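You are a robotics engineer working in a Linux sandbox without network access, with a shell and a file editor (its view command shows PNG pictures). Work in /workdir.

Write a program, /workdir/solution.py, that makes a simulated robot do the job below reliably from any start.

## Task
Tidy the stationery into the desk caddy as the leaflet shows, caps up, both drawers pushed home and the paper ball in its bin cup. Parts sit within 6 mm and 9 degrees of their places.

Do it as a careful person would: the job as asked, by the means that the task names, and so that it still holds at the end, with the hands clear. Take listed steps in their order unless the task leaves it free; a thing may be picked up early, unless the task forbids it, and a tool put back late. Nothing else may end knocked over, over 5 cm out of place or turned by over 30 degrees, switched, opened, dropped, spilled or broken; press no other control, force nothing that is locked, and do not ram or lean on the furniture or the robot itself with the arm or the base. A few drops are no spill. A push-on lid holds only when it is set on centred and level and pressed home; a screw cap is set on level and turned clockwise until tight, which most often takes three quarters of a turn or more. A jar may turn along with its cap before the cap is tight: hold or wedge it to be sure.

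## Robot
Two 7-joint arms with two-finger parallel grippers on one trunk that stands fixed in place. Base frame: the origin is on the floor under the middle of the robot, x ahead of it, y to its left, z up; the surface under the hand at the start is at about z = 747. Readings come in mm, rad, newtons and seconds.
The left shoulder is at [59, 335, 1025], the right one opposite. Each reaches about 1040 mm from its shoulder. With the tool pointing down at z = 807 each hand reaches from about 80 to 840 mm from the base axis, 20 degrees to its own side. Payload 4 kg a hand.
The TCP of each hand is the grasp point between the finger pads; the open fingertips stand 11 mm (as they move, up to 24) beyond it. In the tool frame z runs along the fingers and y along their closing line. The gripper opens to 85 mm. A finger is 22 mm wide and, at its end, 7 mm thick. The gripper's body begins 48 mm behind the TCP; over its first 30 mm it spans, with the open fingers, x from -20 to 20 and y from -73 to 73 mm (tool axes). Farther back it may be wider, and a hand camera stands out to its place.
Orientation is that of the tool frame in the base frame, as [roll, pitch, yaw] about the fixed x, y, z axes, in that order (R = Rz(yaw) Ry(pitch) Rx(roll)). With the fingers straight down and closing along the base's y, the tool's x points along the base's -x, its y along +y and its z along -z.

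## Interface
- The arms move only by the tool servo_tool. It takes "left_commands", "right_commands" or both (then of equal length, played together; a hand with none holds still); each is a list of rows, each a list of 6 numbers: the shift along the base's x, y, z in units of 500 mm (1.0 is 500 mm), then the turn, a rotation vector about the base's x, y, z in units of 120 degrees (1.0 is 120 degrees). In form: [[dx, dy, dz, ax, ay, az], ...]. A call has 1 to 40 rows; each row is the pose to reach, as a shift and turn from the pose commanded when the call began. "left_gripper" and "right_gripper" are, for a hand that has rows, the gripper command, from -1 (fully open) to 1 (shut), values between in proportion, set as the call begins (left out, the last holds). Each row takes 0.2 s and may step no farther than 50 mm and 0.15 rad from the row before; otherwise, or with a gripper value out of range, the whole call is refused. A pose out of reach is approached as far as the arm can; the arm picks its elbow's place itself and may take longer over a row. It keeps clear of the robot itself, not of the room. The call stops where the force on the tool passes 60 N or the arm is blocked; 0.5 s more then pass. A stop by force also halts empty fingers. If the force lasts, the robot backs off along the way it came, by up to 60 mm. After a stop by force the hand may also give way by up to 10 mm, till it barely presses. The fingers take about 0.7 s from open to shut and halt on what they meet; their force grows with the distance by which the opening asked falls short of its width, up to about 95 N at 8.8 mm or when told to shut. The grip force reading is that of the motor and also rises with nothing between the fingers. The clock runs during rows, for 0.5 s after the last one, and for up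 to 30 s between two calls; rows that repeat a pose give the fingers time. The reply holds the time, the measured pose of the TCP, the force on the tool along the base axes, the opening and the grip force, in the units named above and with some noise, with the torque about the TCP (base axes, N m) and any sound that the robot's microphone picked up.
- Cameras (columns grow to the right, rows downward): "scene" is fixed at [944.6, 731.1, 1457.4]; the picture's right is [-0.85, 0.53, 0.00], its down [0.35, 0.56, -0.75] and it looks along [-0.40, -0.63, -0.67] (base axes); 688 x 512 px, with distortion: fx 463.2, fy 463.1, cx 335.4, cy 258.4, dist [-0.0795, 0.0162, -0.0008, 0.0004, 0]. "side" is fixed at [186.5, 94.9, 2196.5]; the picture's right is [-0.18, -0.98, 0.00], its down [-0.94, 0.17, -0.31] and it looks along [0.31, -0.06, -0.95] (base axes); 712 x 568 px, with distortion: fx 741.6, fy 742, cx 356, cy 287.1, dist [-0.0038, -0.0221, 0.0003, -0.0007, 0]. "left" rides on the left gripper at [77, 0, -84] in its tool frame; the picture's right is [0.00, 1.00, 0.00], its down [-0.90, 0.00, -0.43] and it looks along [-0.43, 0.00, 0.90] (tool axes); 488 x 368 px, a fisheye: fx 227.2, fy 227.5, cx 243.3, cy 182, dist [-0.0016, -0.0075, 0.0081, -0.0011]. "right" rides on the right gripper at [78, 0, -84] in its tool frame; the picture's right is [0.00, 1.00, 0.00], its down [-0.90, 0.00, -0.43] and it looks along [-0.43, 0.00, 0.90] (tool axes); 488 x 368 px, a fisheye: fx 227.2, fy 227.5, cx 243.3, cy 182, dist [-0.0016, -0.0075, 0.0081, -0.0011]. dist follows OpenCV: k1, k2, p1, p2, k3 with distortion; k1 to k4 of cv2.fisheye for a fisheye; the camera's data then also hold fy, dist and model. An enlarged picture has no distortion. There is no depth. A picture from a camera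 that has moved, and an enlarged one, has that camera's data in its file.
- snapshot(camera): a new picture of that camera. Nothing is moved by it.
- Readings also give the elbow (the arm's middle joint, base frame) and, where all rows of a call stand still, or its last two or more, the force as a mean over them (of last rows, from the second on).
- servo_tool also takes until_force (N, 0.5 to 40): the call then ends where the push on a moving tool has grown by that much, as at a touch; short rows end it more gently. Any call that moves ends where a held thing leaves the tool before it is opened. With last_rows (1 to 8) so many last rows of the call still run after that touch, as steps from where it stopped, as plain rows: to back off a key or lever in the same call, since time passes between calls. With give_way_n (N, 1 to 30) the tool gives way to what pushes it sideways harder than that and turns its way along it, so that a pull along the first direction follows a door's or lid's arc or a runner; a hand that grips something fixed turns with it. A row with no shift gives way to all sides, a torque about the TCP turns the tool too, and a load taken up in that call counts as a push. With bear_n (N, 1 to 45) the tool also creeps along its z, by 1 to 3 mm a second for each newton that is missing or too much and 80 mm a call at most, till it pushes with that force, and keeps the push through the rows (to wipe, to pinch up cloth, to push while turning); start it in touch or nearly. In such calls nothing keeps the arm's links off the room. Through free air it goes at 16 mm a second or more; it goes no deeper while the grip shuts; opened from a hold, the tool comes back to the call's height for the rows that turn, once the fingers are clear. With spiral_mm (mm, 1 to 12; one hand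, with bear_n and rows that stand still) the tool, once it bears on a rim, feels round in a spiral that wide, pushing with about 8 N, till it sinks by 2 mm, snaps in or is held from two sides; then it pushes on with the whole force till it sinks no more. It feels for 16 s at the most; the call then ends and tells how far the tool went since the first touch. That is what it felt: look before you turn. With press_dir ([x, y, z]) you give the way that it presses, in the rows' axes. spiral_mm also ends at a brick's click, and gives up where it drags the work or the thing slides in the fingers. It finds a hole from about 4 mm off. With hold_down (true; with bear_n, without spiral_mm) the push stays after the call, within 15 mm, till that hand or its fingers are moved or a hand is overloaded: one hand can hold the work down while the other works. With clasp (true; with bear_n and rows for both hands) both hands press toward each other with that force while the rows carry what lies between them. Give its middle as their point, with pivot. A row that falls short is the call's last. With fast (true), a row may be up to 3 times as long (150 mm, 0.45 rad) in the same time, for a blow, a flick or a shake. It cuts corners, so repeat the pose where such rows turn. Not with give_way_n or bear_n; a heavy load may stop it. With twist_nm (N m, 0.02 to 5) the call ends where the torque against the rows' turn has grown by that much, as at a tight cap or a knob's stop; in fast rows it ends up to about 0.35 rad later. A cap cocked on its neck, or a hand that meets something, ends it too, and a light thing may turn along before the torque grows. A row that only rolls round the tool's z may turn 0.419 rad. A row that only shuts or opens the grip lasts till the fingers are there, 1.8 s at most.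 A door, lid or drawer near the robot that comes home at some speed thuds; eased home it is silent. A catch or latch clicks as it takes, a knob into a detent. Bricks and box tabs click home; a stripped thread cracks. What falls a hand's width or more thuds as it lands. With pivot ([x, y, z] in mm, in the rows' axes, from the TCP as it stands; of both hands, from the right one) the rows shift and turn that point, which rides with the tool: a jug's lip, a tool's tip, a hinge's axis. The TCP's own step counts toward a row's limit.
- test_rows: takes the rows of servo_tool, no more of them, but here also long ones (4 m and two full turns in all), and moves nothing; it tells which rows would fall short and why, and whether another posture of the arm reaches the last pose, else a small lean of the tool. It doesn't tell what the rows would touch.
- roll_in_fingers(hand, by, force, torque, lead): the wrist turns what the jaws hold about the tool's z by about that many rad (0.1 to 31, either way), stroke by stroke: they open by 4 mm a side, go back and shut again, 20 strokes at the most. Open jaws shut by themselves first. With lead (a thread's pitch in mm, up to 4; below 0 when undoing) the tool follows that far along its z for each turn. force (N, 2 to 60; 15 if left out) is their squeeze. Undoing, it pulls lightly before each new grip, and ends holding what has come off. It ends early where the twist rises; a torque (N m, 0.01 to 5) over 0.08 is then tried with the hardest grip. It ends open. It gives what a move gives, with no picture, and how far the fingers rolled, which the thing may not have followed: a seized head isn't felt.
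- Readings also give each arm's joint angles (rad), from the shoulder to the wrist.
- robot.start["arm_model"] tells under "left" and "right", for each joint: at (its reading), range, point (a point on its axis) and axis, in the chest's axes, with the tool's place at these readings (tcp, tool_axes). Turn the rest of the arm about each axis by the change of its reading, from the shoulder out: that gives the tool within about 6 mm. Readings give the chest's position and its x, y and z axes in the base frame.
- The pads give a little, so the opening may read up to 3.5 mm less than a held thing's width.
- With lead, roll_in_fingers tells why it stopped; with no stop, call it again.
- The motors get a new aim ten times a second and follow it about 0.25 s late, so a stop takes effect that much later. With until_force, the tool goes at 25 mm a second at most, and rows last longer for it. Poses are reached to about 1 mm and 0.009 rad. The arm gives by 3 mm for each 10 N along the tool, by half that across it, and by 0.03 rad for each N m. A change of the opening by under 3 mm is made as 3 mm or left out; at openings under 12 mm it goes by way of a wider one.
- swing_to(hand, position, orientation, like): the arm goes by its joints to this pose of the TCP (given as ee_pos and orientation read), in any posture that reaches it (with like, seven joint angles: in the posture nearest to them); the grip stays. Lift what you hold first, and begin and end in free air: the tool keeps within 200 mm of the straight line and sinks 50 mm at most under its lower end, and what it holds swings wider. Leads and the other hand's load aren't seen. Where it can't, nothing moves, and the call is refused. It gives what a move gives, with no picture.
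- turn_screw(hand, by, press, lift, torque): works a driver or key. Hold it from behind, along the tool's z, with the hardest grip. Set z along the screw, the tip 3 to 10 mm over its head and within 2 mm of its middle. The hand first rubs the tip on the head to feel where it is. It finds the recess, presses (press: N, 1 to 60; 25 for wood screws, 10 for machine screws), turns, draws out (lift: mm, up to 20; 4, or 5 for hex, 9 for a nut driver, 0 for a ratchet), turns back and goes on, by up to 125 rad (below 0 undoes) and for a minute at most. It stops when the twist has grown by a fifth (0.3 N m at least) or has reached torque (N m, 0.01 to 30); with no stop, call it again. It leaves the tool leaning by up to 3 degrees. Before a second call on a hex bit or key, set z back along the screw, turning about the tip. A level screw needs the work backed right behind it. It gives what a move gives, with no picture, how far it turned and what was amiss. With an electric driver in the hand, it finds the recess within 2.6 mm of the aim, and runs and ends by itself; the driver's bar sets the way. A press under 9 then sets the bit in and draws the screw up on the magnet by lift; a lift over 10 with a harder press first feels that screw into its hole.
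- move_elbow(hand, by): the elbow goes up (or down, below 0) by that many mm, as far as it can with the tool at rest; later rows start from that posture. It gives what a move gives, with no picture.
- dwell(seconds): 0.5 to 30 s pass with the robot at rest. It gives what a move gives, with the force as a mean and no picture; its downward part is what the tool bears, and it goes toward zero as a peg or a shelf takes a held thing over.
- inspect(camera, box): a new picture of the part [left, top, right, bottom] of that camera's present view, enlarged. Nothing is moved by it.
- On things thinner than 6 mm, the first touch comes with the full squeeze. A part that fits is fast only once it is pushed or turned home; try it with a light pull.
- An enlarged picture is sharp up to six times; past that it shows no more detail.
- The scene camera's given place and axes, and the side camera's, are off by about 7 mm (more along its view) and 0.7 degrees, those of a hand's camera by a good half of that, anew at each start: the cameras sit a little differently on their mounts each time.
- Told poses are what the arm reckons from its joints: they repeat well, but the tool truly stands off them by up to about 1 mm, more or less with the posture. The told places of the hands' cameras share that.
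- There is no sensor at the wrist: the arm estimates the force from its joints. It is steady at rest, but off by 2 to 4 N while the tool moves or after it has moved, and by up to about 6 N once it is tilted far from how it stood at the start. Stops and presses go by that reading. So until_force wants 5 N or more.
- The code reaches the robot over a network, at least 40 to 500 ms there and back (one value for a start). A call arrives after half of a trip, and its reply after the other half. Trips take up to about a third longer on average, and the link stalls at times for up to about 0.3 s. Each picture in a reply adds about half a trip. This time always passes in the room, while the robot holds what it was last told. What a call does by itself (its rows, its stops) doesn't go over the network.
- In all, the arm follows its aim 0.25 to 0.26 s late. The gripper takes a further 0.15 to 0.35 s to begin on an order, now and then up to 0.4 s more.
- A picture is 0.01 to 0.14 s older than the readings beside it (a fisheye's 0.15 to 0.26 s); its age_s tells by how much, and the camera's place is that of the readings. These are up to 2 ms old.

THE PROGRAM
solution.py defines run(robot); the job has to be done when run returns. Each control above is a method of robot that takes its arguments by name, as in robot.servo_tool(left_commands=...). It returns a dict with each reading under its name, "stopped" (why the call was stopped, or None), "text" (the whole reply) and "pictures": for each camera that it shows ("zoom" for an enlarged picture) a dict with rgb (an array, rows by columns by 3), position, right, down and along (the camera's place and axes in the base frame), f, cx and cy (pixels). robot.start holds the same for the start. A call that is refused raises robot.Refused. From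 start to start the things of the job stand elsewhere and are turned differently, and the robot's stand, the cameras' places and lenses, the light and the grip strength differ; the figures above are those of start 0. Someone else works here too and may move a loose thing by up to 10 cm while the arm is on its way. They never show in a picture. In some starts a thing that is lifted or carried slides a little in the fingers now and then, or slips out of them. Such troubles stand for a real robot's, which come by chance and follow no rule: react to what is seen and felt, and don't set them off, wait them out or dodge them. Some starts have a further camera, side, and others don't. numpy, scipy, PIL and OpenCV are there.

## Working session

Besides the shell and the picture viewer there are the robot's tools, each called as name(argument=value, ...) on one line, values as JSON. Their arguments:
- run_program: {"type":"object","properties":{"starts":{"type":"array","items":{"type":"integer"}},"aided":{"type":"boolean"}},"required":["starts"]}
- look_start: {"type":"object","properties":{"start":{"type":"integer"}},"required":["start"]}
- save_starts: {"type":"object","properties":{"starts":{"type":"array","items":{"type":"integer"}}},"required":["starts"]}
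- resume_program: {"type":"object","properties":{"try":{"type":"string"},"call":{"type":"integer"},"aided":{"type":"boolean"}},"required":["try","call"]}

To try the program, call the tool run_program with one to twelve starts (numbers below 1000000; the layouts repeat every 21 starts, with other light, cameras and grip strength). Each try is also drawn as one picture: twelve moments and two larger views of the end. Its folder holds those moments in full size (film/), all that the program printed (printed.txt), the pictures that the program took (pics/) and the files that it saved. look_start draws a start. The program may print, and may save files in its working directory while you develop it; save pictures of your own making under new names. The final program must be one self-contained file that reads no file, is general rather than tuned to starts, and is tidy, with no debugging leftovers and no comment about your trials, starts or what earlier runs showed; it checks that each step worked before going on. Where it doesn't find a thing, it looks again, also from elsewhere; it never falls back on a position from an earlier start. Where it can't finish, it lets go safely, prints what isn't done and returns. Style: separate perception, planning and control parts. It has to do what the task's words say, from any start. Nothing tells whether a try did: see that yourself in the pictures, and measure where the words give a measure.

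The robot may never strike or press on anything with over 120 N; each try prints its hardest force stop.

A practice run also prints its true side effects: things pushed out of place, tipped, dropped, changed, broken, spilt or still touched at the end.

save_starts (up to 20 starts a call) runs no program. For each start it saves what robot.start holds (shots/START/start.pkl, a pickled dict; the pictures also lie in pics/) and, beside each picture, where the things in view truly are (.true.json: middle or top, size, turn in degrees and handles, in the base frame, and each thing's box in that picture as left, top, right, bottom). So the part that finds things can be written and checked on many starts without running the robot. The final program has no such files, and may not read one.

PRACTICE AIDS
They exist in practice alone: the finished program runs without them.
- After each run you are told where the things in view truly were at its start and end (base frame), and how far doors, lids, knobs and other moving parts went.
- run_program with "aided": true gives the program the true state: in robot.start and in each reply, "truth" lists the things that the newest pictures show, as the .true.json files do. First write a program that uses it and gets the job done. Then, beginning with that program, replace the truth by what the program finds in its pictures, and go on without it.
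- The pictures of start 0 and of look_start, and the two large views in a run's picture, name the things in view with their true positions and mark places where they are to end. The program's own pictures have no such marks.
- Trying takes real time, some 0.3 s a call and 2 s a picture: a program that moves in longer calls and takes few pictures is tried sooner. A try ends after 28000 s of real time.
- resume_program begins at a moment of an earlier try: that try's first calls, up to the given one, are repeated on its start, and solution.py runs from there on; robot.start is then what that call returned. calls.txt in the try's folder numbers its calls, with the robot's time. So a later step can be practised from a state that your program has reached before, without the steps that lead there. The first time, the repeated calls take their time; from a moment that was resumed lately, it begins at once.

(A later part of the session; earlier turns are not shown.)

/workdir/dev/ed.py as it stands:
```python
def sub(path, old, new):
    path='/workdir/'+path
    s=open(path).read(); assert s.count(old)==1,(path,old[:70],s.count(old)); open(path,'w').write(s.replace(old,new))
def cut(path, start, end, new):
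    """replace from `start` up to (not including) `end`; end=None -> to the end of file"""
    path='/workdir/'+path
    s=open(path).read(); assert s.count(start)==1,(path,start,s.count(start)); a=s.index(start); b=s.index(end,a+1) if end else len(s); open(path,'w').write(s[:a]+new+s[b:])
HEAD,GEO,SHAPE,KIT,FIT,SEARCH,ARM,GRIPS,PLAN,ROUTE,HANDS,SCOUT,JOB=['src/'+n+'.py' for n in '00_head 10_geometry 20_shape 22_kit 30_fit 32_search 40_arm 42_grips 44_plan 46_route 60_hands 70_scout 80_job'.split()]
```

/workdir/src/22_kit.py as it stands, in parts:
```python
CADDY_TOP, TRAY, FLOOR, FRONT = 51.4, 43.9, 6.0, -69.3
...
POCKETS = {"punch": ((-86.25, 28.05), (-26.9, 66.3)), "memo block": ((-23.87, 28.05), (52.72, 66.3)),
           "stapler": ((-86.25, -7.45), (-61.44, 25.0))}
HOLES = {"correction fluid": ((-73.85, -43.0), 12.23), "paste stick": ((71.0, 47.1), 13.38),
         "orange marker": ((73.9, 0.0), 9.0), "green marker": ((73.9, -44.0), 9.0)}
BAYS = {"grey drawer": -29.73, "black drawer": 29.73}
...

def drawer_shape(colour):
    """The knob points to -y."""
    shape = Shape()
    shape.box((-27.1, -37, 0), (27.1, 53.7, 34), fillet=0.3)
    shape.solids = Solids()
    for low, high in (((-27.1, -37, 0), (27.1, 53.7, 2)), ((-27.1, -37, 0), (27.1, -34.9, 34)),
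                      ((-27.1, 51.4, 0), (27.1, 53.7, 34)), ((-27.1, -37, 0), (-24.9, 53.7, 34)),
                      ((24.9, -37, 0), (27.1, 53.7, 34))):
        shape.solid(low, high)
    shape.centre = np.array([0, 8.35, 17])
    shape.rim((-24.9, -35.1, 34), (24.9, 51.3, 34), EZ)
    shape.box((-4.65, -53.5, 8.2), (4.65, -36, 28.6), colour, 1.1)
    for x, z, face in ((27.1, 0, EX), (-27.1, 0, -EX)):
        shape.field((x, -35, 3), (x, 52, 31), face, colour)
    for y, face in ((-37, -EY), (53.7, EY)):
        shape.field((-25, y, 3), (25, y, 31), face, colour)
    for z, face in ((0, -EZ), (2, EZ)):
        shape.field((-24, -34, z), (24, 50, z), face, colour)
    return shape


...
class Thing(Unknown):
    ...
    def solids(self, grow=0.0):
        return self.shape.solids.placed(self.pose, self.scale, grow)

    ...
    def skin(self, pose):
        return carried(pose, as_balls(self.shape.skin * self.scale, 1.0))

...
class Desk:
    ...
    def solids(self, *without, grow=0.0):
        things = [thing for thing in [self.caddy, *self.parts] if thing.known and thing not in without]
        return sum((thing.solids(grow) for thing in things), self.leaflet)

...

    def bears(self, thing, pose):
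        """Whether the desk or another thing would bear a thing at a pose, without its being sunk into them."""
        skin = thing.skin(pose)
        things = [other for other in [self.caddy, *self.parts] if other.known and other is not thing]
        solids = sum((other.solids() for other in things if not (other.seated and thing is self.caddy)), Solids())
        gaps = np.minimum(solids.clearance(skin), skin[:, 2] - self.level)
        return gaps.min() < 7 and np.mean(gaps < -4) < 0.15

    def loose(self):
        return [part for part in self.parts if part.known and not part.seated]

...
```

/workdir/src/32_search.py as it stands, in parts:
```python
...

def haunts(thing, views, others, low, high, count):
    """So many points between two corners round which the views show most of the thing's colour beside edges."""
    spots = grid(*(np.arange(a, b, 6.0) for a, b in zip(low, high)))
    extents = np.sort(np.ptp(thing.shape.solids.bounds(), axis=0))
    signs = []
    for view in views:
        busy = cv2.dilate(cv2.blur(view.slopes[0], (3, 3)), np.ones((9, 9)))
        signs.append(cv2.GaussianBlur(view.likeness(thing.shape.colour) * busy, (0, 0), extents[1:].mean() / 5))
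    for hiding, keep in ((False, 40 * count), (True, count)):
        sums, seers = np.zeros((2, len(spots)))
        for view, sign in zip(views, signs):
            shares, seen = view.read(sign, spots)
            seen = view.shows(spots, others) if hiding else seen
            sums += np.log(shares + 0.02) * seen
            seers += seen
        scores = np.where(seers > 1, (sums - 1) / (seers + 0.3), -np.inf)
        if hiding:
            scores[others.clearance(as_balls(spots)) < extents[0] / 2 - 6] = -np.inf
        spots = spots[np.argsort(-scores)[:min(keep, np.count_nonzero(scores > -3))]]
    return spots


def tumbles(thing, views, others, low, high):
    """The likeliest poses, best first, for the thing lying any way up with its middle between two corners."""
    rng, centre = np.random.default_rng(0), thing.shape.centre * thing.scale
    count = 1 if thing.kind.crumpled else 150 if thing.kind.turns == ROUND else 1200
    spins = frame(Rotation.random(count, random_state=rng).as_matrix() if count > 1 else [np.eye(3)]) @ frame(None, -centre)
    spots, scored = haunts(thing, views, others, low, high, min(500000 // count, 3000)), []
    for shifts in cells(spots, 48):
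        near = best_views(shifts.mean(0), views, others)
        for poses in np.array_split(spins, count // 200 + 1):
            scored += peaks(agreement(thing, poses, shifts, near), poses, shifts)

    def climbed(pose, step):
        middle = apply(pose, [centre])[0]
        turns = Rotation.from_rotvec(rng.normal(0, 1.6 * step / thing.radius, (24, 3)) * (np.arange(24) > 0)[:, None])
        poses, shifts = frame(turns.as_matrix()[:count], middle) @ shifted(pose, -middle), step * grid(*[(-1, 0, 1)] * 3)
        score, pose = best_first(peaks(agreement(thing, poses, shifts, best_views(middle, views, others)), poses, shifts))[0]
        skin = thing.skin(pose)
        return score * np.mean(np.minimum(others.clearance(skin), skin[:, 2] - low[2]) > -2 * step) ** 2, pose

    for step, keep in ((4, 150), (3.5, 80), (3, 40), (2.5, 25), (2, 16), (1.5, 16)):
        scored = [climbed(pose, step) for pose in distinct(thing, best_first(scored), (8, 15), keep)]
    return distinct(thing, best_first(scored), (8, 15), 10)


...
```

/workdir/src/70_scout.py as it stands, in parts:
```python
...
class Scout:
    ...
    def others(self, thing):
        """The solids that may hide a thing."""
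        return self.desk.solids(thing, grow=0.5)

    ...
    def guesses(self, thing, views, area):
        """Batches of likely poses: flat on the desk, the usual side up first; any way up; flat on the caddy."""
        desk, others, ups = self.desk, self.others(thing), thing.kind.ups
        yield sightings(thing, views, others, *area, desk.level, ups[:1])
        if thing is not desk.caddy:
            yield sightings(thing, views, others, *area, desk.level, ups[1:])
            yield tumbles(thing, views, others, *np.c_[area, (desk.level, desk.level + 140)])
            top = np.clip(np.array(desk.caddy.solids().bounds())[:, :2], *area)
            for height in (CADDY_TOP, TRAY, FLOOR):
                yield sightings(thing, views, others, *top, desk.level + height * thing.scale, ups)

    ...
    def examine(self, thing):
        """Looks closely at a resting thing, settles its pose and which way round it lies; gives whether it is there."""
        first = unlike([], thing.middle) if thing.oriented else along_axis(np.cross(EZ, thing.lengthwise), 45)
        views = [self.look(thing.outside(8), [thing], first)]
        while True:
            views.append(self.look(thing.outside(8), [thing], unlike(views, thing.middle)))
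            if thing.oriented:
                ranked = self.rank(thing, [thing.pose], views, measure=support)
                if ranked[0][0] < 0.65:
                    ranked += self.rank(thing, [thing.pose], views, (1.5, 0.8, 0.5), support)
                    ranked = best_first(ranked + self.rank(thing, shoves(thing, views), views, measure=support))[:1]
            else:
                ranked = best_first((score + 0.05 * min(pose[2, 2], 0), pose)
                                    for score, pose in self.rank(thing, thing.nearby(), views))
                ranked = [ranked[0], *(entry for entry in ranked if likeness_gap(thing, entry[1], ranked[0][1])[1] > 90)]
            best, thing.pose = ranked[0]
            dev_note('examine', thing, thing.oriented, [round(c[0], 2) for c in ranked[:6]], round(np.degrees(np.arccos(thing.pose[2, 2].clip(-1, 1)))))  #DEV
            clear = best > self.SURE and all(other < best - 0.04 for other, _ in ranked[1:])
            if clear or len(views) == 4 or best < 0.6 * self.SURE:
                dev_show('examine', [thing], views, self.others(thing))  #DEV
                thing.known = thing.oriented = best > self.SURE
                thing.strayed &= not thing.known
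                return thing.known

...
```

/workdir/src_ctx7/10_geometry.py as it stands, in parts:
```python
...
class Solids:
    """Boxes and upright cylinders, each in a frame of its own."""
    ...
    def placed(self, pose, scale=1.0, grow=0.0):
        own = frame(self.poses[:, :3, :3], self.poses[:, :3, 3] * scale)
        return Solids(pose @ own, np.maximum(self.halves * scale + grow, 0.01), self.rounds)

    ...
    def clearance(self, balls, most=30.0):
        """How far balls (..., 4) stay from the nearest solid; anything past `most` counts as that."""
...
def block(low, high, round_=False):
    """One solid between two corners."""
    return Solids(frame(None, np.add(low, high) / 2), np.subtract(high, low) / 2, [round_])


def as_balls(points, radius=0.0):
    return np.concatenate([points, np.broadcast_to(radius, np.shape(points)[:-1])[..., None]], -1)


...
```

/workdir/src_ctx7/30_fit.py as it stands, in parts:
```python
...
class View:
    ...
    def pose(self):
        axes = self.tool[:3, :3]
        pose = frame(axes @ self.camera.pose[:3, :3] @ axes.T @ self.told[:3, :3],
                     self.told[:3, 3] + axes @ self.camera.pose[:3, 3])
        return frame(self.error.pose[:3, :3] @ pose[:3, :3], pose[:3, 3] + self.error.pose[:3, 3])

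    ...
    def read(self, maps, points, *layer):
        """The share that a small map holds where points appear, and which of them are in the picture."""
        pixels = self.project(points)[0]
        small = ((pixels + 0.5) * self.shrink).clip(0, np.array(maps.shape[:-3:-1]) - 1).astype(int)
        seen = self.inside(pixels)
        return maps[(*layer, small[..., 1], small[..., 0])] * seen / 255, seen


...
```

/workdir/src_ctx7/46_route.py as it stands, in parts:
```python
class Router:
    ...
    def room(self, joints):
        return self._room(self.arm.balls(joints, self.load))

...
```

```bash
cd /workdir && cat src/10_geometry.py && cat src/60_hands.py
```

```text
# ======================================================================================
# Geometry
# ======================================================================================

EX, EY, EZ = np.eye(3)


def unit(v):
    v = np.asarray(v, float)
    return v / np.maximum(np.linalg.norm(v, axis=-1, keepdims=True), 1e-12)


def turn(axis, angle):
    """Rotation matrices about a unit axis, one for each angle."""
    k = np.array([[0, -axis[2], axis[1]], [axis[2], 0, -axis[0]], [-axis[1], axis[0], 0]], float)
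    angle = np.asarray(angle, float)[..., None, None]
    return np.eye(3) + np.sin(angle) * k + (1 - np.cos(angle)) * (k @ k)


def frame(rotation=None, position=(0, 0, 0)):
    """4 x 4 poses from rotations and positions."""
    rotation = np.eye(3) if rotation is None else np.asarray(rotation, float)
    position = np.asarray(position, float)
    pose = np.zeros(np.broadcast_shapes(rotation.shape[:-2], position.shape[:-1]) + (4, 4))
    pose[..., :3, :3], pose[..., :3, 3], pose[..., 3, 3] = rotation, position, 1
    return pose


def inverse(pose):
    back = np.swapaxes(pose[..., :3, :3], -1, -2)
    return frame(back, -(back @ pose[..., :3, 3, None])[..., 0])


def apply(pose, points):
    """Points (n, 3) carried by poses (..., 4, 4)."""
    return np.asarray(points, float) @ np.swapaxes(pose[..., :3, :3], -1, -2) + pose[..., None, :3, 3]


def shifted(pose, shift):
    out = np.array(pose, float)
    out[..., :3, 3] += shift
    return out


def nudged(pose, step):
    """The pose shifted by step[:3] and turned about its own origin by the rotation vector step[3:]."""
    return frame(Rotation.from_rotvec(step[3:]).as_matrix() @ pose[:3, :3], pose[:3, 3] + step[:3])


def step_between(start, end):
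    """The step that `nudged` needs to take one pose to another."""
    spin = Rotation.from_matrix(end[:3, :3] @ start[:3, :3].T).as_rotvec()
    return np.r_[end[:3, 3] - start[:3, 3], spin]


def gap(start, end):
    """Distance (mm) and angle (degrees) between two poses."""
    step = step_between(start, end)
    return np.linalg.norm(step[:3]), np.degrees(np.linalg.norm(step[3:]))


def aligning(own, wanted):
    """The shortest rotation that turns one direction into another."""
    return Rotation.align_vectors([wanted], [own])[0].as_matrix()


def grid(*ranges):
    """All combinations of the given coordinates, as rows."""
    return np.stack(np.meshgrid(*ranges, indexing="ij"), -1).reshape(-1, len(ranges)).astype(float)


class Solids:
    """Boxes and upright cylinders, each in a frame of its own."""

    def __init__(self, poses=(), halves=(), rounds=()):
        self.poses = np.reshape(poses, (-1, 4, 4))
        self.halves = np.reshape(halves, (-1, 3))
        self.rounds = np.array(rounds, bool)

    def __add__(self, other):
        return Solids(np.r_[self.poses, other.poses], np.r_[self.halves, other.halves],
                      np.r_[self.rounds, other.rounds])

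    def placed(self, pose, scale=1.0, grow=0.0):
        own = frame(self.poses[:, :3, :3], self.poses[:, :3, 3] * scale)
        return Solids(pose @ own, np.maximum(self.halves * scale + grow, 0.01), self.rounds)

    def spans(self, starts, ends):
        """Where the ways from starts to ends enter and leave each solid, as shares of the way."""
        back = inverse(self.poses)
        start = apply(back, starts)
        way = apply(back, ends) - start + 1e-9
        half = self.halves[:, None]
        faces = (-half - start) / way, (half - start) / way
        enter, leave = np.minimum(*faces).max(-1), np.maximum(*faces).min(-1)
        a = np.sum(way[..., :2] ** 2, -1)
        b = np.sum(way[..., :2] * start[..., :2], -1)
        square = b * b - a * (np.sum(start[..., :2] ** 2, -1) - half[..., 0] ** 2)
        root = np.sign(square) * np.sqrt(np.abs(square))
        round_ = self.rounds[:, None]
        return (np.where(round_, np.maximum(enter, (-b - root) / a), enter),
                np.where(round_, np.minimum(leave, (-b + root) / a), leave))

    def hides(self, points, eye):
        """Which points have a solid between themselves and the eye."""
        enter, leave = self.spans(points, eye[None])
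        return (np.maximum(enter, 0) < np.minimum(leave, 1)).any(0)

    def bounds(self):
        """The lowest and the highest corner of the box round all solids."""
        axes = self.poses[:, :3, :3]
        boxed = np.sum(np.abs(axes) * self.halves[:, None], -1)
        rounded = np.linalg.norm(axes[..., :2], axis=-1) * self.halves[:, :1] + np.abs(axes[..., 2]) * self.halves[:, 2:]
        extent = np.where(self.rounds[:, None], rounded, boxed)
        return np.min(self.poses[:, :3, 3] - extent, 0), np.max(self.poses[:, :3, 3] + extent, 0)

    def clearance(self, balls, most=30.0):
        """How far balls (..., 4) stay from the nearest solid; anything past `most` counts as that."""
        flat = np.reshape(balls, (-1, 4))
        nearest = np.full(len(flat), float(most))
        x, y, z, radius = np.ascontiguousarray(flat.T)
        reach = radius + most
        lows, highs = (x - reach, y - reach, z - reach), (x + reach, y + reach, z + reach)
        least, greatest = np.min(lows, 1, initial=np.inf), np.max(highs, 1, initial=-np.inf)
        extents = np.sum(np.abs(self.poses[:, :3, :3]) * self.halves[:, None], -1)
        low, high = self.poses[:, :3, 3] - extents, self.poses[:, :3, 3] + extents
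        for i in np.flatnonzero(np.all((high > least) & (low < greatest), 1)):
            near = np.flatnonzero((lows[2] < high[i, 2]) & (lows[1] < high[i, 1]) & (highs[1] > low[i, 1]))
            near = near[(lows[0][near] < high[i, 0]) & (highs[0][near] > low[i, 0])]
            local = (flat[near, :3] - self.poses[i, :3, 3]) @ self.poses[i, :3, :3]
            u, v, w = (np.abs(local) - self.halves[i]).T
            if self.rounds[i]:
                u, v = np.hypot(local[:, 0], local[:, 1]) - self.halves[i, 0], -np.inf
            outside = np.sqrt(np.maximum(u, 0) ** 2 + np.maximum(v, 0) ** 2 + np.maximum(w, 0) ** 2)
            inside = np.minimum(np.maximum(np.maximum(u, v), w), 0)
            nearest[near] = np.minimum(nearest[near], outside + inside - radius[near])
        return nearest.reshape(np.shape(balls)[:-1])


def block(low, high, round_=False):
    """One solid between two corners."""
    return Solids(frame(None, np.add(low, high) / 2), np.subtract(high, low) / 2, [round_])


def as_balls(points, radius=0.0):
    return np.concatenate([points, np.broadcast_to(radius, np.shape(points)[:-1])[..., None]], -1)


def carried(poses, balls):
    """Balls (..., n, 4) carried by poses (..., 4, 4)."""
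    return as_balls(apply(poses, balls[..., :3]), balls[..., 3])
# ======================================================================================
# Control
# ======================================================================================

SIDES = ("left", "right")
OTHER = dict(zip(SIDES, SIDES[::-1]))
HOLDING = 1.1    # N of grip force that tell of something between the fingers
TOUCH = 8.0      # N at which a careful move ends


class Hands:
    """The robot's arms, fingers and hand cameras."""

    LEAST_CHANGE = 3.0    # mm; the jaws don't follow a smaller change of their opening

    def __init__(self, robot):
        self.robot, self.reading = robot, robot.start
        self.arms = {side: Arm(side, robot.start) for side in SIDES}
        self.cameras = {side: Camera(side) for side in SIDES}
        self.lenses = {side: robot.start["pictures"][side] for side in SIDES}
        self.aims = {side: self.pose(side) for side in SIDES}
        self.settled = True

    def pose(self, side):
        return told_pose(self.reading, side)

    def joints(self, side):
        return np.array(self.reading[side + "_joint angles"])

    def width(self, side):
        return self.reading[side + "_gripper_width"]

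    def pinch(self, side):
        return self.reading[side + "_finger_force"]

    def eye(self, side):
        return (self.pose(side) @ self.arms[side].camera)[:3, 3]

    def balls(self, side):
        links = self.arms[side].link_balls(self.joints(side))[1]
        return np.r_[carried(self.pose(side), hand_balls(self.width(side))), links]

    def _command(self, control, **arguments):
        """Gives why the robot stopped short, if it did."""
        try:
            self.reading = control(**arguments)
        except self.robot.Refused as refusal:
            dev_refused(self, arguments, refusal)  #DEV
            raise Refusal(f"the robot refused a move: {refusal}") from None
        self.settled = False
        dev_reply(self, control, arguments)  #DEV
        return self.reading["stopped"]

    def _aimed(self, side, target, stopped):
        """Reckons the commanded pose, which rows count from; the tool scatters round it by about a millimetre."""
        missed = step_between(target, self.pose(side))
        self.cameras[side].error = Unknown()
        self.aims[side] = nudged(target, missed * (1 if stopped or np.linalg.norm(missed[:3]) > 2 else 0.3))
        return stopped

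    def swing(self, side, joints, tool):
        angles = Rotation.from_matrix(tool[:3, :3]).as_euler("xyz")
        return self._aimed(side, tool, self._command(self.robot.swing_to, hand=side, position=tool[:3, 3].tolist(),
                                                     orientation=angles.tolist(), like=joints.tolist()))

    def line(self, side, target, pace, force):
        """Moves the tool straight to a pose by `pace` mm a row, ending at a push of `force` N if one is given."""
        step = step_between(self.aims[side], target)
        count = min(int(max(np.linalg.norm(step[:3]), 150 * np.linalg.norm(step[3:])) / pace) + 1, 40)
        rows = np.linspace(0, 1, count + 1)[1:, None] * step / np.repeat([500, np.radians(120)], 3)
        arguments = {side + "_commands": rows.tolist()} | ({"until_force": force} if force else {})
        return self._aimed(side, target, self._command(self.robot.servo_tool, **arguments))

    def grip(self, side, width):
        arguments = {side + "_commands": [[0.0] * 6], side + "_gripper": float(np.clip(1 - width / 42.5, -1, 1))}
        if self._command(self.robot.servo_tool, **arguments):
            self._command(self.robot.servo_tool, **arguments)
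            self.aims[side] = self.pose(side)

    def pixels(self, side, points):
        """Where points appear in the whole fisheye picture."""
        lens = self.lenses[side]
        x, y, z = apply(inverse(self.pose(side) @ self.arms[side].camera), points).T
        angle = np.arctan2(np.hypot(x, y), z)
        return lens["f"] * angle[:, None] * unit(np.c_[x, y]) + (lens["cx"], lens["cy"])

    def in_sight(self, side, points):
        pixels = self.pixels(side, points)
        middle = np.array(self.lenses[side]["rgb"].shape[1::-1]) / 2
        return np.all(np.abs(pixels - middle) < np.minimum(middle - 4, 200), 1)

    def picture(self, side, box, distance):
        """An enlarged view of a box of the fisheye picture, for things about that far away."""
        if not self.settled:
            self._command(self.robot.dwell, seconds=0.5)
            self.settled = True
        reply = self.robot.inspect(camera=side, box=[int(edge) for edge in box])
        dev_picture(reply)  #DEV
        balls = np.concatenate([self.balls(each) for each in SIDES])
        return View(reply["pictures"]["zoom"], self.pose(side), self.cameras[side], balls, distance)

    def zoom(self, side, points):
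        """An enlarged view of the points from where the hand is."""
        size = np.array(self.lenses[side]["rgb"].shape[1::-1])
        pixels = self.pixels(side, points).clip(np.maximum(size / 2 - 200, 0), np.minimum(size / 2 + 200, size))
        half = np.clip(np.ptp(pixels, axis=0).max() / 2 + 6, 38, size.min() / 2 - 10)
        middle = ((pixels.min(0) + pixels.max(0)) / 2).clip(half, size - half)
        return self.picture(side, np.r_[middle - half, middle + half], np.linalg.norm(points.mean(0) - self.eye(side)))


class Mover:
    """Moves the hands clear of the things on the desk and of each other, and keeps track of what is held."""

    STRIDE = 0.9    # rad of a joint in one swing, so that the arm keeps to the planned way

    def __init__(self, hands, desk):
        self.hands, self.desk = hands, desk
        self.hold = None

    def holds(self, side):
        return self.hold is not None and self.hold.side == side

    def router(self, side, apart=0.0):
        """A router for one arm that keeps `apart` mm further off the other one; None leaves that one out."""
        hands, load, away = self.hands, hand_balls(self.hands.width(side)), []
        if self.holds(side):
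            load, away = np.r_[load, self.hold.part.skin(self.hold.inside)], [self.hold.part]
        solids = self.desk.obstacles(*away)
        if apart is not None:
            other = OTHER[side]
            solids += hands.arms[other].solids(hands.joints(other), hands.width(other)).placed(np.eye(4), 1, apart)
        return Router(hands.arms[side], load, solids, self.desk.level)

    def _move(self, move, side, *arguments):
        """Makes a move, with which the held part rides along unless it leaves the fingers; gives what stopped it."""
        for _ in range(2):
            before = self.hands.pose(side)
            stopped = move(side, *arguments)
            if self.holds(side):
                self.hold.part.pose = self.hands.pose(side) @ self.hold.inside
                self.check_hold(step_between(self.hands.pose(side), before)[:3] / 2)
            if not stopped or "left the tool" not in stopped:
                break
        return stopped

    def check_hold(self, back=np.zeros(3)):
        """Gives the held part up as lost, about that far back on its way, if the fingers no longer feel it."""
        hold = self.hold
        if self.hands.pinch(hold.side) < HOLDING:
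            self.hold, hold.part.pose = None, shifted(hold.part.pose, back)
            hold.part.lose()
            self.hands.grip(hold.side, hold.width + 2 * GAP)
            raise Setback(f"the {hold.part.kind.name} slipped out of the fingers")

    def line(self, side, target, pace=15.0, force=None, within=2.5):
        """Moves straight to a pose and makes good what is missed of it; gives whether a touch ended the move."""
        for _ in range(3):
            stopped = self._move(self.hands.line, side, target, pace, force)
            if stopped and not force:
                raise Setback(f"the {side} arm was stopped: {stopped}")
            distance, angle = gap(self.hands.pose(side), target)
            if stopped or distance + angle < within:
                return bool(stopped)
        if distance + angle > within + 3:
            raise Setback(f"the {side} hand fell {distance:.0f} mm short")
        return False

    def rise(self, side):
        """Lifts the hand into free air."""
        gate = self.router(side).gate(self.hands.pose(side))
        if gap(gate, self.hands.pose(side))[0] > 1:
            self.line(side, gate, within=4)

    def follow(self, side, route, tool):
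        """Swings through the postures of a route that ends with the tool at a pose; gives False if that is refused."""
        for via in route:
            stride, start = self.STRIDE, self.hands.joints(side)
            while start is not via:
                count = int(np.abs(via - start).max() / stride) + 1
                joints = via if count == 1 else start + (via - start) / count
                pose = tool if joints is route[-1] else self.hands.arms[side].forward(joints)[0]
                try:
                    if stopped := self._move(self.hands.swing, side, joints, pose):
                        raise Setback(f"the {side} arm was stopped: {stopped}")
                    start = joints
                except Refusal:
                    if stride < self.STRIDE:
                        return False
                    stride /= 3
        return True

    def travel(self, side, tools, joints, apart=0.0, tries=3):
        """Goes to the first of some tool poses, each with a rough posture, that it finds a way to."""
        self.rise(side)
        router = self.router(side)
        joints, exact = self.hands.arms[side].solve(tools, joints)
        rooms = self.router(side, apart).room(joints)
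        roomy = rooms > np.minimum(self.router(side, None).hand_room(tools) - 1, Router.MARGIN - 5)
        for i in np.flatnonzero(exact & roomy)[:tries]:
            route = router.route(self.hands.joints(side), joints[i])
            if route and self.follow(side, route, tools[i]):
                return True
        return False

    def go(self, side, poses):
        """Goes to the first of the tool poses, in a posture from which straight moves lead through the others."""
        arm = self.hands.arms[side]
        gate = self.router(side, None).gate(poses[0])
        joints, costs = arm.postures(np.array([gate, *poses]))
        links = self.router(side, None).solids.clearance(arm.link_balls(joints)[1], 20).min((0, 2))
        costs = np.r_[costs[:1].clip(0, 6), costs[1:]].max(0) + 0.5 * np.ptp(joints, axis=0).max(-1) ** 2
        costs += Router.length(self.hands.joints(side), joints[0]) / 2500 + 0.1 * (20 - links)
        order = np.argsort(costs)[:np.count_nonzero(costs < costs.min() + 2.5)]
        gates = np.broadcast_to(gate, (len(order), 4, 4))
        if not len(order) or not self.travel(side, gates[:1], joints[0, order[:1]], 60):
            if not self.holds(OTHER[side]):
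                self.park(OTHER[side], gate)
            if not len(order) or not self.travel(side, gates, joints[0, order]):
                raise Setback(f"no way for the {side} hand")
        if gap(gate, poses[0])[0] > 1 and self.line(side, poses[0], 5, TOUCH):
            self.line(side, gate)
            raise Setback(f"the {side} hand met something on its way down")

    def park(self, side, busy=None):
        """Takes a hand up and out to its own side, away from a tool pose where the other one will work."""
        arm = self.hands.arms[side]
        places = grid((260, 360, 460), arm.outward * np.array([330, 450, 560]), self.desk.level + np.array([330, 450]))
        tools = frame(np.diag([1.0, -1, -1]), places)
        free = self.router(side, None).hand_room(tools) > Router.MARGIN
        places, tools = places[free], tools[free]
        joints, costs = arm.postures(tools)
        costs += Router.length(self.hands.joints(side), joints) / 2500
        if busy is not None:
            costs += np.clip(600 - np.linalg.norm(places[:, :2] - busy[:2, 3], axis=1), 0, None)[:, None] / 40
        place, posture = np.unravel_index(np.argsort(costs, None)[:np.count_nonzero(np.isfinite(costs))], costs.shape)
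        if not self.travel(side, tools[place], joints[place, posture]):
            raise Setback(f"no way to park the {side} hand")

    def hidden(self, points, eyes, sides, sought):
        """Which points the arms of those sides, or things other than the sought ones, hide from each eye."""
        solids = self.desk.solids(*sought, grow=-1)
        balls = np.concatenate([self.hands.balls(side) for side in sides])
        return np.reshape([solids.hides(points, eye) | balls_hide(balls, points, eye) for eye in eyes], (-1, len(points)))

    def unseen(self, side, points, *sought):
        """The share of the points that a hand's camera can't see from where it is."""
        return np.mean(self.hidden(points, [self.hands.eye(side)], SIDES, sought)[0] | ~self.hands.in_sight(side, points))

    def face(self, points, sought, wish, sides, distances, staying):
        """Brings the camera of one of the hands to see the points on the sought things; gives its side.

        `wish` rates sights from the points to an eye; `staying` is what it costs to look from where a hand is.
        """
        hands, centre, options = self.hands, (points.min(0) + points.max(0)) / 2, []

        def merit(eyes, hidden):
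            return 6 * hidden + np.linalg.norm(eyes - centre, axis=1) / 220 + wish(unit(eyes - centre))

        for side in sides:
            arm = hands.arms[side]
            options.append((merit(hands.eye(side)[None], self.unseen(side, points, *sought))[0] + staying, side, None, None))
            tools, eyes = viewpoints(arm, centre, distances)
            joints, costs = arm.postures(tools.reshape(-1, 4, 4))
            costs = 0.5 * costs + Router.length(hands.joints(side), joints) / 1300 + 0.5
            router = self.router(side, 35)
            useful = np.isfinite(costs).reshape(len(eyes), -1).any(1)
            useful &= router.solids.clearance(as_balls(eyes, 25.0)) > Router.MARGIN
            merits = np.full(len(eyes), np.inf)
            merits[useful] = merit(eyes[useful], self.hidden(points, eyes[useful], [OTHER[side]], sought).mean(1))
            costs += np.repeat(merits, tools.shape[1])[:, None]
            best = np.argsort(costs, None)[:min(700, np.count_nonzero(np.isfinite(costs)))]
            pose, posture = np.unravel_index(best, costs.shape)
            roomy = router.room(joints[pose, posture]) > Router.MARGIN
            options += [(costs[i, j], side, tools.reshape(-1, 4, 4)[i], joints[i, j])
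                        for i, j in zip(pose[roomy][:12], posture[roomy])]
        for _, side, tool, joints in sorted(options, key=lambda option: option[0]):
            if tool is None or self.travel(side, tool[None], joints[None]):
                return side
```

```bash
cd /workdir && cat dev/build.py && ls dev && cat dev/hooks.py 2>/dev/null | head -150
```

```text
"""build.py final | build.py [key=python-value ...]"""
import sys,glob,re
src='\n\n'.join(open(p).read() for p in sorted(glob.glob('/workdir/src/*.py')))
if sys.argv[1:]==['final']:
    src=''.join(l.replace('#FINAL ','') for l in src.splitlines(True) if '#DEV' not in l)
else:
    cfg={k:v for k,v in (a.split('=',1) for a in sys.argv[1:])}
    extra=open(cfg.pop('extra')).read() if 'extra' in cfg else ''
    if 'only' in cfg: cfg['only']=cfg['only'].split(',')
    src+='\n\nCONFIG = '+repr(cfg)+'\n'+open('/workdir/dev/hooks.py').read()+extra
compile(src,'solution.py','exec'); open('/workdir/solution.py','w').write(src); print(len(src.splitlines()),'lines')
base.py
build.py
cat.py
closes.py
ed.py
ends.py
hooks.py
keep.sh
kit.py
leaflets.py
lib.py
m_caddy.py
m_parts.py
m_rect.py
rect.py
rv.py
sheet.py
sv.py
t_ball.py
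t_cal.py
t_col.py
t_exam.py
t_leaf.py
t_plan.py
t_search.py
t_tumble.py
tr.py
x1.py
x_crack.py
x_crush.py
x_leaflet.py
x_survey.py
# ---- development hooks ----
import pickle, time, os, builtins, traceback
np.set_printoptions(precision=2, suppress=True, linewidth=200)
cv2.setNumThreads(1)
_D = dict(f=None, calls=0, truth={}, shown=0, t0=time.time(), job=None, sim=0)
def log(*a):
    a = [str(x).replace('np.float64', '').replace('array', '') for x in a]
    if _D['f'] is None: _D['f'] = open('log.txt', 'w')
    builtins.print(f"{_D['calls']:4d} {_D['sim']:6.0f}", *a, file=_D['f'], flush=True)
def dev_reply(hands, control, args):
    _D['calls'] += 1; r = hands.reading; _D['sim'] = r['time_s']
    side = args.get('hand') or next((s for s in SIDES if s + '_commands' in args), None)
    if side is None: return
    if 'hand' in args:
        log('   swing', side[0], np.array(r[side + '_ee_pos']), 'qerr', round(np.abs(hands.joints(side) - args['like']).max(), 2), 'perr', round(np.linalg.norm(np.subtract(args['position'], r[side + '_ee_pos'])), 1), r[side + '_finger_force'], r['stopped'] or '')
    else:
        rows = args[side + '_commands']
        log('   line ', side[0], len(rows), np.array(rows[-1][:3]) * 500, np.array(r[side + '_ee_pos']), 'F', r[side + '_wrist_force'], 'w', r[side + '_gripper_width'], r[side + '_finger_force'],
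            round(42.5 * (1 - args[side + '_gripper']), 1) if side + '_gripper' in args else '', r['stopped'] or '')
    for key in r:
        if 'sound' in key or 'heard' in key: log('   SOUND', key, r[key])
def print(*a): log('PRINT', *a)
_NAMES = {'desk caddy': 'caddy', 'pocket punch': 'punch', 'pocket stapler': 'stapler', 'sticky tape': 'tape', 'clip drawer': 'drawer', 'board marker': 'marker'}
def dev_refused(hands, args, why):
    log('REFUSED', why, args.get('hand'), args.get('position'), np.array(args.get('like', [])), {s: hands.joints(s) for s in SIDES})
def dev_picture(reply):
    _D['calls'] += 1
    if reply.get('truth'): _D['now'] = reply['truth']
    for t in reply.get('truth') or []: _D['truth'].setdefault(_NAMES.get(t['name'], t['name']), []).append(t)
def dev_error(thing):
    name = thing.kind.name.split()[-1] if thing.kind.name.split()[-1] in ('drawer', 'marker') else thing.kind.name
    T = [t for t in _D.get('now', []) if _NAMES.get(t['name'], t['name']) == name] or _D['truth'].get(name, [])[-4:]
    if not T: return ''
    low, high = thing.shape.solids.bounds(); c = apply(thing.pose, [(low + high) / 2 * thing.scale])[0]
    t = min(T, key=lambda t: np.linalg.norm(c - t['centre']))
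    yaw = np.degrees(np.arctan2(thing.pose[1, 0], thing.pose[0, 0]))
    return f"| err {c - t['centre']} dyaw {(yaw - t['yaw'] + 180) % 360 - 180:.0f} tilt {t['tilt']}" + (f" s {thing.scale:.4f}/{t['size'][0] / 263.5:.3f} foot {t['foot_top_z'][0]}" if name == 'caddy' else '')
def dev_note(tag, thing, *a):
    log(tag, thing.kind.name if thing else '', *a, dev_error(thing) if thing else '')
def dev_plan(part, reaches, cost):
    log('plan', part.kind.name, round(cost, 1), ' > '.join(f"{r.side[0]}{np.degrees(np.arccos(-r.tool[2, 2])):.0f}/w{r.width:.0f}@{r.tool[:3, 3].round()}" + (f'out{r.stop.out}' if r.stop.out is not None else '') for r in reaches or []), f"rt {time.time() - _D['t0']:.0f}")
def dev_draw(view, things, others):
    im = view.image[:, :, ::-1].copy()
    im = (255 * (im / np.percentile(im, 99.5)).clip(0, 1) ** 0.7).astype(np.uint8)
    for t in things:
        m = Match(t, view, sum((u.solids(1.0) for u in things if u is not t), others), 3)
        if not len(m.points): continue
        near = (m.strength * np.exp(-0.5 * (m.offsets / np.maximum(1, t.shape.slack * m.fineness)[:, None]) ** 2)).max(1)
        for p, n in zip(m.pixels, near): cv2.circle(im, tuple(int(round(x * 16)) for x in p), 14, (0, 255, 0) if n > 0.4 else (0, 0, 255), -1, cv2.LINE_AA, 4)
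    return cv2.resize(im, (488, 488))
def dev_show(tag, things, views, others):
    ims = [dev_draw(v, things, others) for v in views]
    while len(ims) > 4 and len(ims) % 4: ims.append(0 * ims[0])
    cv2.imwrite(f"v{_D['calls']:04d}_{tag}.jpg", np.vstack([np.hstack(ims[i:i + 4]) for i in range(0, len(ims), 4)]), [cv2.IMWRITE_JPEG_QUALITY, 88])
def dev_search(scout, thing, views, area):
    if not CONFIG.get('save'): return
    d = scout.desk
    pickle.dump(dict(name=thing.kind.name, area=area, truth=_D.get('now'), level=d.level, leaflet=(d.leaflet.poses, d.leaflet.halves, d.leaflet.rounds),
        things=[(t.pose, t.scale, t.known, t.stowed, t.oriented) for t in [d.caddy] + d.parts],
        views=[dict(image=v.image.astype(np.float16), focal=v.focal, centre=v.centre, told=v.told, tool=v.tool, balls=v.balls, grain=v.grain, shrink=v.shrink, size=v.size, cam=(v.camera.pose, v.camera.white)) for v in views]), open(f"search{_D['calls']:04d}.pkl", 'wb'))
def dev_skip(part): return part.kind.name not in CONFIG.get('only', [part.kind.name])
def dev_checkpoint(job, part):
    d = job.desk
    st = dict(things=[(t.pose, t.scale, t.known, t.stowed, t.oriented) for t in [d.caddy] + d.parts], level=d.level, ground=d.ground, calls=_D['calls'],
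              leaflet=(d.leaflet.poses, d.leaflet.halves, d.leaflet.rounds), cams={s: (c.pose, c.white) for s, c in job.hands.cameras.items()},
              pictures={s: {k: (v if k != 'rgb' else v[:, :, :1] * 0) for k, v in job.hands.lenses[s].items()} for s in SIDES},
              start={k: v for k, v in _D['start'].items() if k not in ('pictures', 'text', 'truth')})
    pickle.dump(st, open(f"state{_D['calls']:04d}.pkl", 'wb')); log('CHECKPOINT', part.kind.name, f"rt {time.time() - _D['t0']:.0f} cpu {time.process_time():.0f}")
def dev_resume(job):
    st = _D.get('state')
    if not st: return False
    d = job.desk
    for t, v in zip([d.caddy] + d.parts, st['things']): t.pose, t.scale, t.known, t.stowed, t.oriented = v
    d.level, d.ground, d.leaflet = st['level'], st['ground'], Solids(*st['leaflet']); d.fence([type('T', (), dict(middle=g)) for g in st['ground']])
    for s, c in job.hands.cameras.items(): c.pose, c.white = st['cams'][s]
    job.hands.reading = _D['reading']; job.hands.aims = {s: job.hands.pose(s) for s in SIDES}; _D['calls'] = st['calls']
    return True
_run = run
def run(robot):
    _D['start'] = robot.start
    if robot.start['time_s'] > 0 and CONFIG.get('state'):
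        st = _D['state'] = pickle.load(open(CONFIG['state'], 'rb')); _D['reading'] = robot.start
        class Proxy:
            start = dict(st['start'], pictures=st['pictures'])
            def __getattr__(self, name): return getattr(_D['robot'], name)
        _D['robot'] = robot; _D['start'] = Proxy.start; robot = Proxy()
    try: CONFIG.get('main', _run)(robot)
    except Exception: log(traceback.format_exc()); builtins.print(traceback.format_exc()[-600:])
    log('END', __import__('resource').getrusage(0).ru_maxrss // 1000, 'MB', f"rt {time.time() - _D['t0']:.0f} cpu {time.process_time():.0f}")
```

```bash
cd /workdir && cat > /tmp/e.py <<'EOF'
exec(open('/workdir/dev/ed.py').read())
cut(KIT, '    def bears(self, thing, pose):', '    def loose(self):', '''    def room(self, thing, points):
        """How far points are from the desk's top and from all things but that one, the caddy's hollows being open."""
        caddy, balls = self.caddy, as_balls(points[:, :3])
        parts = self.loose() if thing is caddy else [part for part in self.parts if part.known and part is not thing]
        gaps = [points[:, 2] - self.level, sum((part.solids() for part in parts), Solids()).clearance(balls)]
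        if thing is not caddy:
            hollows = caddy_hollows().placed(caddy.pose, caddy.scale)
            gaps.append(np.maximum(caddy.solids().clearance(balls), -hollows.clearance(balls)))
        return np.min(gaps, 0)

    def bears(self, thing, pose):
        """Whether the desk or another thing would bear a thing at a pose, without its being sunk into them."""
        gaps = self.room(thing, thing.skin(pose))
        return gaps.min() < 8 and np.mean(gaps < -4) < 0.15

''')
sub(KIT, '''def drawer_shape(colour):''', '''def caddy_hollows():
    """The pockets, holes and bays, which the caddy's solids leave filled."""
    hollows = [block(np.r_[low, FLOOR], np.r_[high, 100]) for low, high in POCKETS.values()]
    hollows += [block((x - radius, y - radius, FLOOR), (x + radius, y + radius, 100), True) for (x, y), radius in HOLES.values()]
    hollows += [block((x - 28.23, FRONT - 30, 5.3), (x + 28.23, 25, 40.75)) for x in BAYS.values()]
    return sum(hollows, Solids())


def drawer_shape(colour):''')
sub(SEARCH, 'def haunts(thing, views, others, low, high, count):', 'def haunts(thing, views, others, room, low, high, count):')
sub(SEARCH, 'scores[others.clearance(as_balls(spots)) < extents[0] / 2 - 6]', 'scores[room(thing, spots) < extents[0] / 2 - 6]')
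sub(SEARCH, '''def tumbles(thing, views, others, low, high):
    """The likeliest poses, best first, for the thing lying any way up with its middle between two corners."""''',
'''def tumbles(thing, views, others, room, low, high):
    """The likeliest poses, best first, for the thing lying any way up, where there is room, between two corners."""''')
sub(SEARCH, 'haunts(thing, views, others, low, high, min(', 'haunts(thing, views, others, room, low, high, min(')
sub(SEARCH, '''        skin = thing.skin(pose)
        return score * np.mean(np.minimum(others.clearance(skin), skin[:, 2] - low[2]) > -2 * step) ** 2, pose''',
'''        return score * np.mean(room(thing, thing.skin(pose)) > -2 * step) ** 2, pose''')
sub(SCOUT, 'tumbles(thing, views, others, *np.c_', 'tumbles(thing, views, others, desk.room, *np.c_')
sub(SCOUT, 'score + 0.05 * min(pose[2, 2], 0)', 'score - 0.05 * (pose[2, 2] < -0.9)')
EOF
python3 /tmp/e.py && cat dev/ed.py && grep -n "def loose" -A3 src/22_kit.py && cat dev/t_tumble.py && cat dev/keep.sh
```

```text
def sub(path, old, new):
    path='/workdir/'+path
    s=open(path).read(); assert s.count(old)==1,(path,old[:70],s.count(old)); open(path,'w').write(s.replace(old,new))
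def cut(path, start, end, new):
    """replace from `start` up to (not including) `end`; end=None -> to the end of file"""
    path='/workdir/'+path
    s=open(path).read(); assert s.count(start)==1,(path,start,s.count(start)); a=s.index(start); b=s.index(end,a+1) if end else len(s); open(path,'w').write(s[:a]+new+s[b:])
HEAD,GEO,SHAPE,KIT,FIT,SEARCH,ARM,GRIPS,PLAN,ROUTE,HANDS,SCOUT,JOB=['src/'+n+'.py' for n in '00_head 10_geometry 20_shape 22_kit 30_fit 32_search 40_arm 42_grips 44_plan 46_route 60_hands 70_scout 80_job'.split()]
365:    def loose(self):
366-        return [part for part in self.parts if part.known and not part.seated]
367-
368-    def seat(self, part, out=0.0):
exec(open('/workdir/dev/rv.py').read())
def rank(thing,poses,views,others):
    out=[]
    for pose in poses:
        g=Thing(thing.kind,pose,thing.scale); seen=best_views(g.middle,views,others,4)
        fit([g],seen,{g:doubt(5,8)}|fresh_errors(seen),others,(5,3,2,1.2)); out.append((grade(g,seen,others),g.pose)); fresh_errors(seen)
    return best_first(out)
for d in sys.argv[1:]:
    R=Run(d); V=R.tiles(); D=Desk(); TH=[D.caddy]+D.parts
    for t,v in zip(TH,R.st['things']): t.pose,t.scale=v[:2]
    for t in D.parts:
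        others=sum((u.solids(.5) for u in TH if u is not t),R.leaflet); t0=time.time()
        P=tumbles(t,V,others,np.r_[t.middle[:2]-130,R.level],np.r_[t.middle[:2]+170,R.level+130]); t1=time.time()
        rk=rank(t,P,V,others)
        print(d,t.kind.name.ljust(16),f'{t1-t0:.0f}s',' '.join(f'{s:.2f}({likeness_gap(t,p,t.pose)[0]:.0f},{likeness_gap(t,p,t.pose)[1]:.0f})' for s,p in rk[:5]),flush=True)
# keep.sh NNN : keep a run's pictures (they get pruned) and print the log digest
cd /workdir/runs; for d in $1_*; do [ -d ../keep/$d ] || cp -r $d ../keep/$d; echo "== $d"; grep -E 'SETBACK|REFUSED|JAM|NOT HOME|HAUL|END|blocker|search|Trace|Error|PRINT (Not|All|Giv)|SOUND' $d/log.txt | sed 's/ dyaw.*//' | cut -c1-150 | head -${2:-22}; done
```

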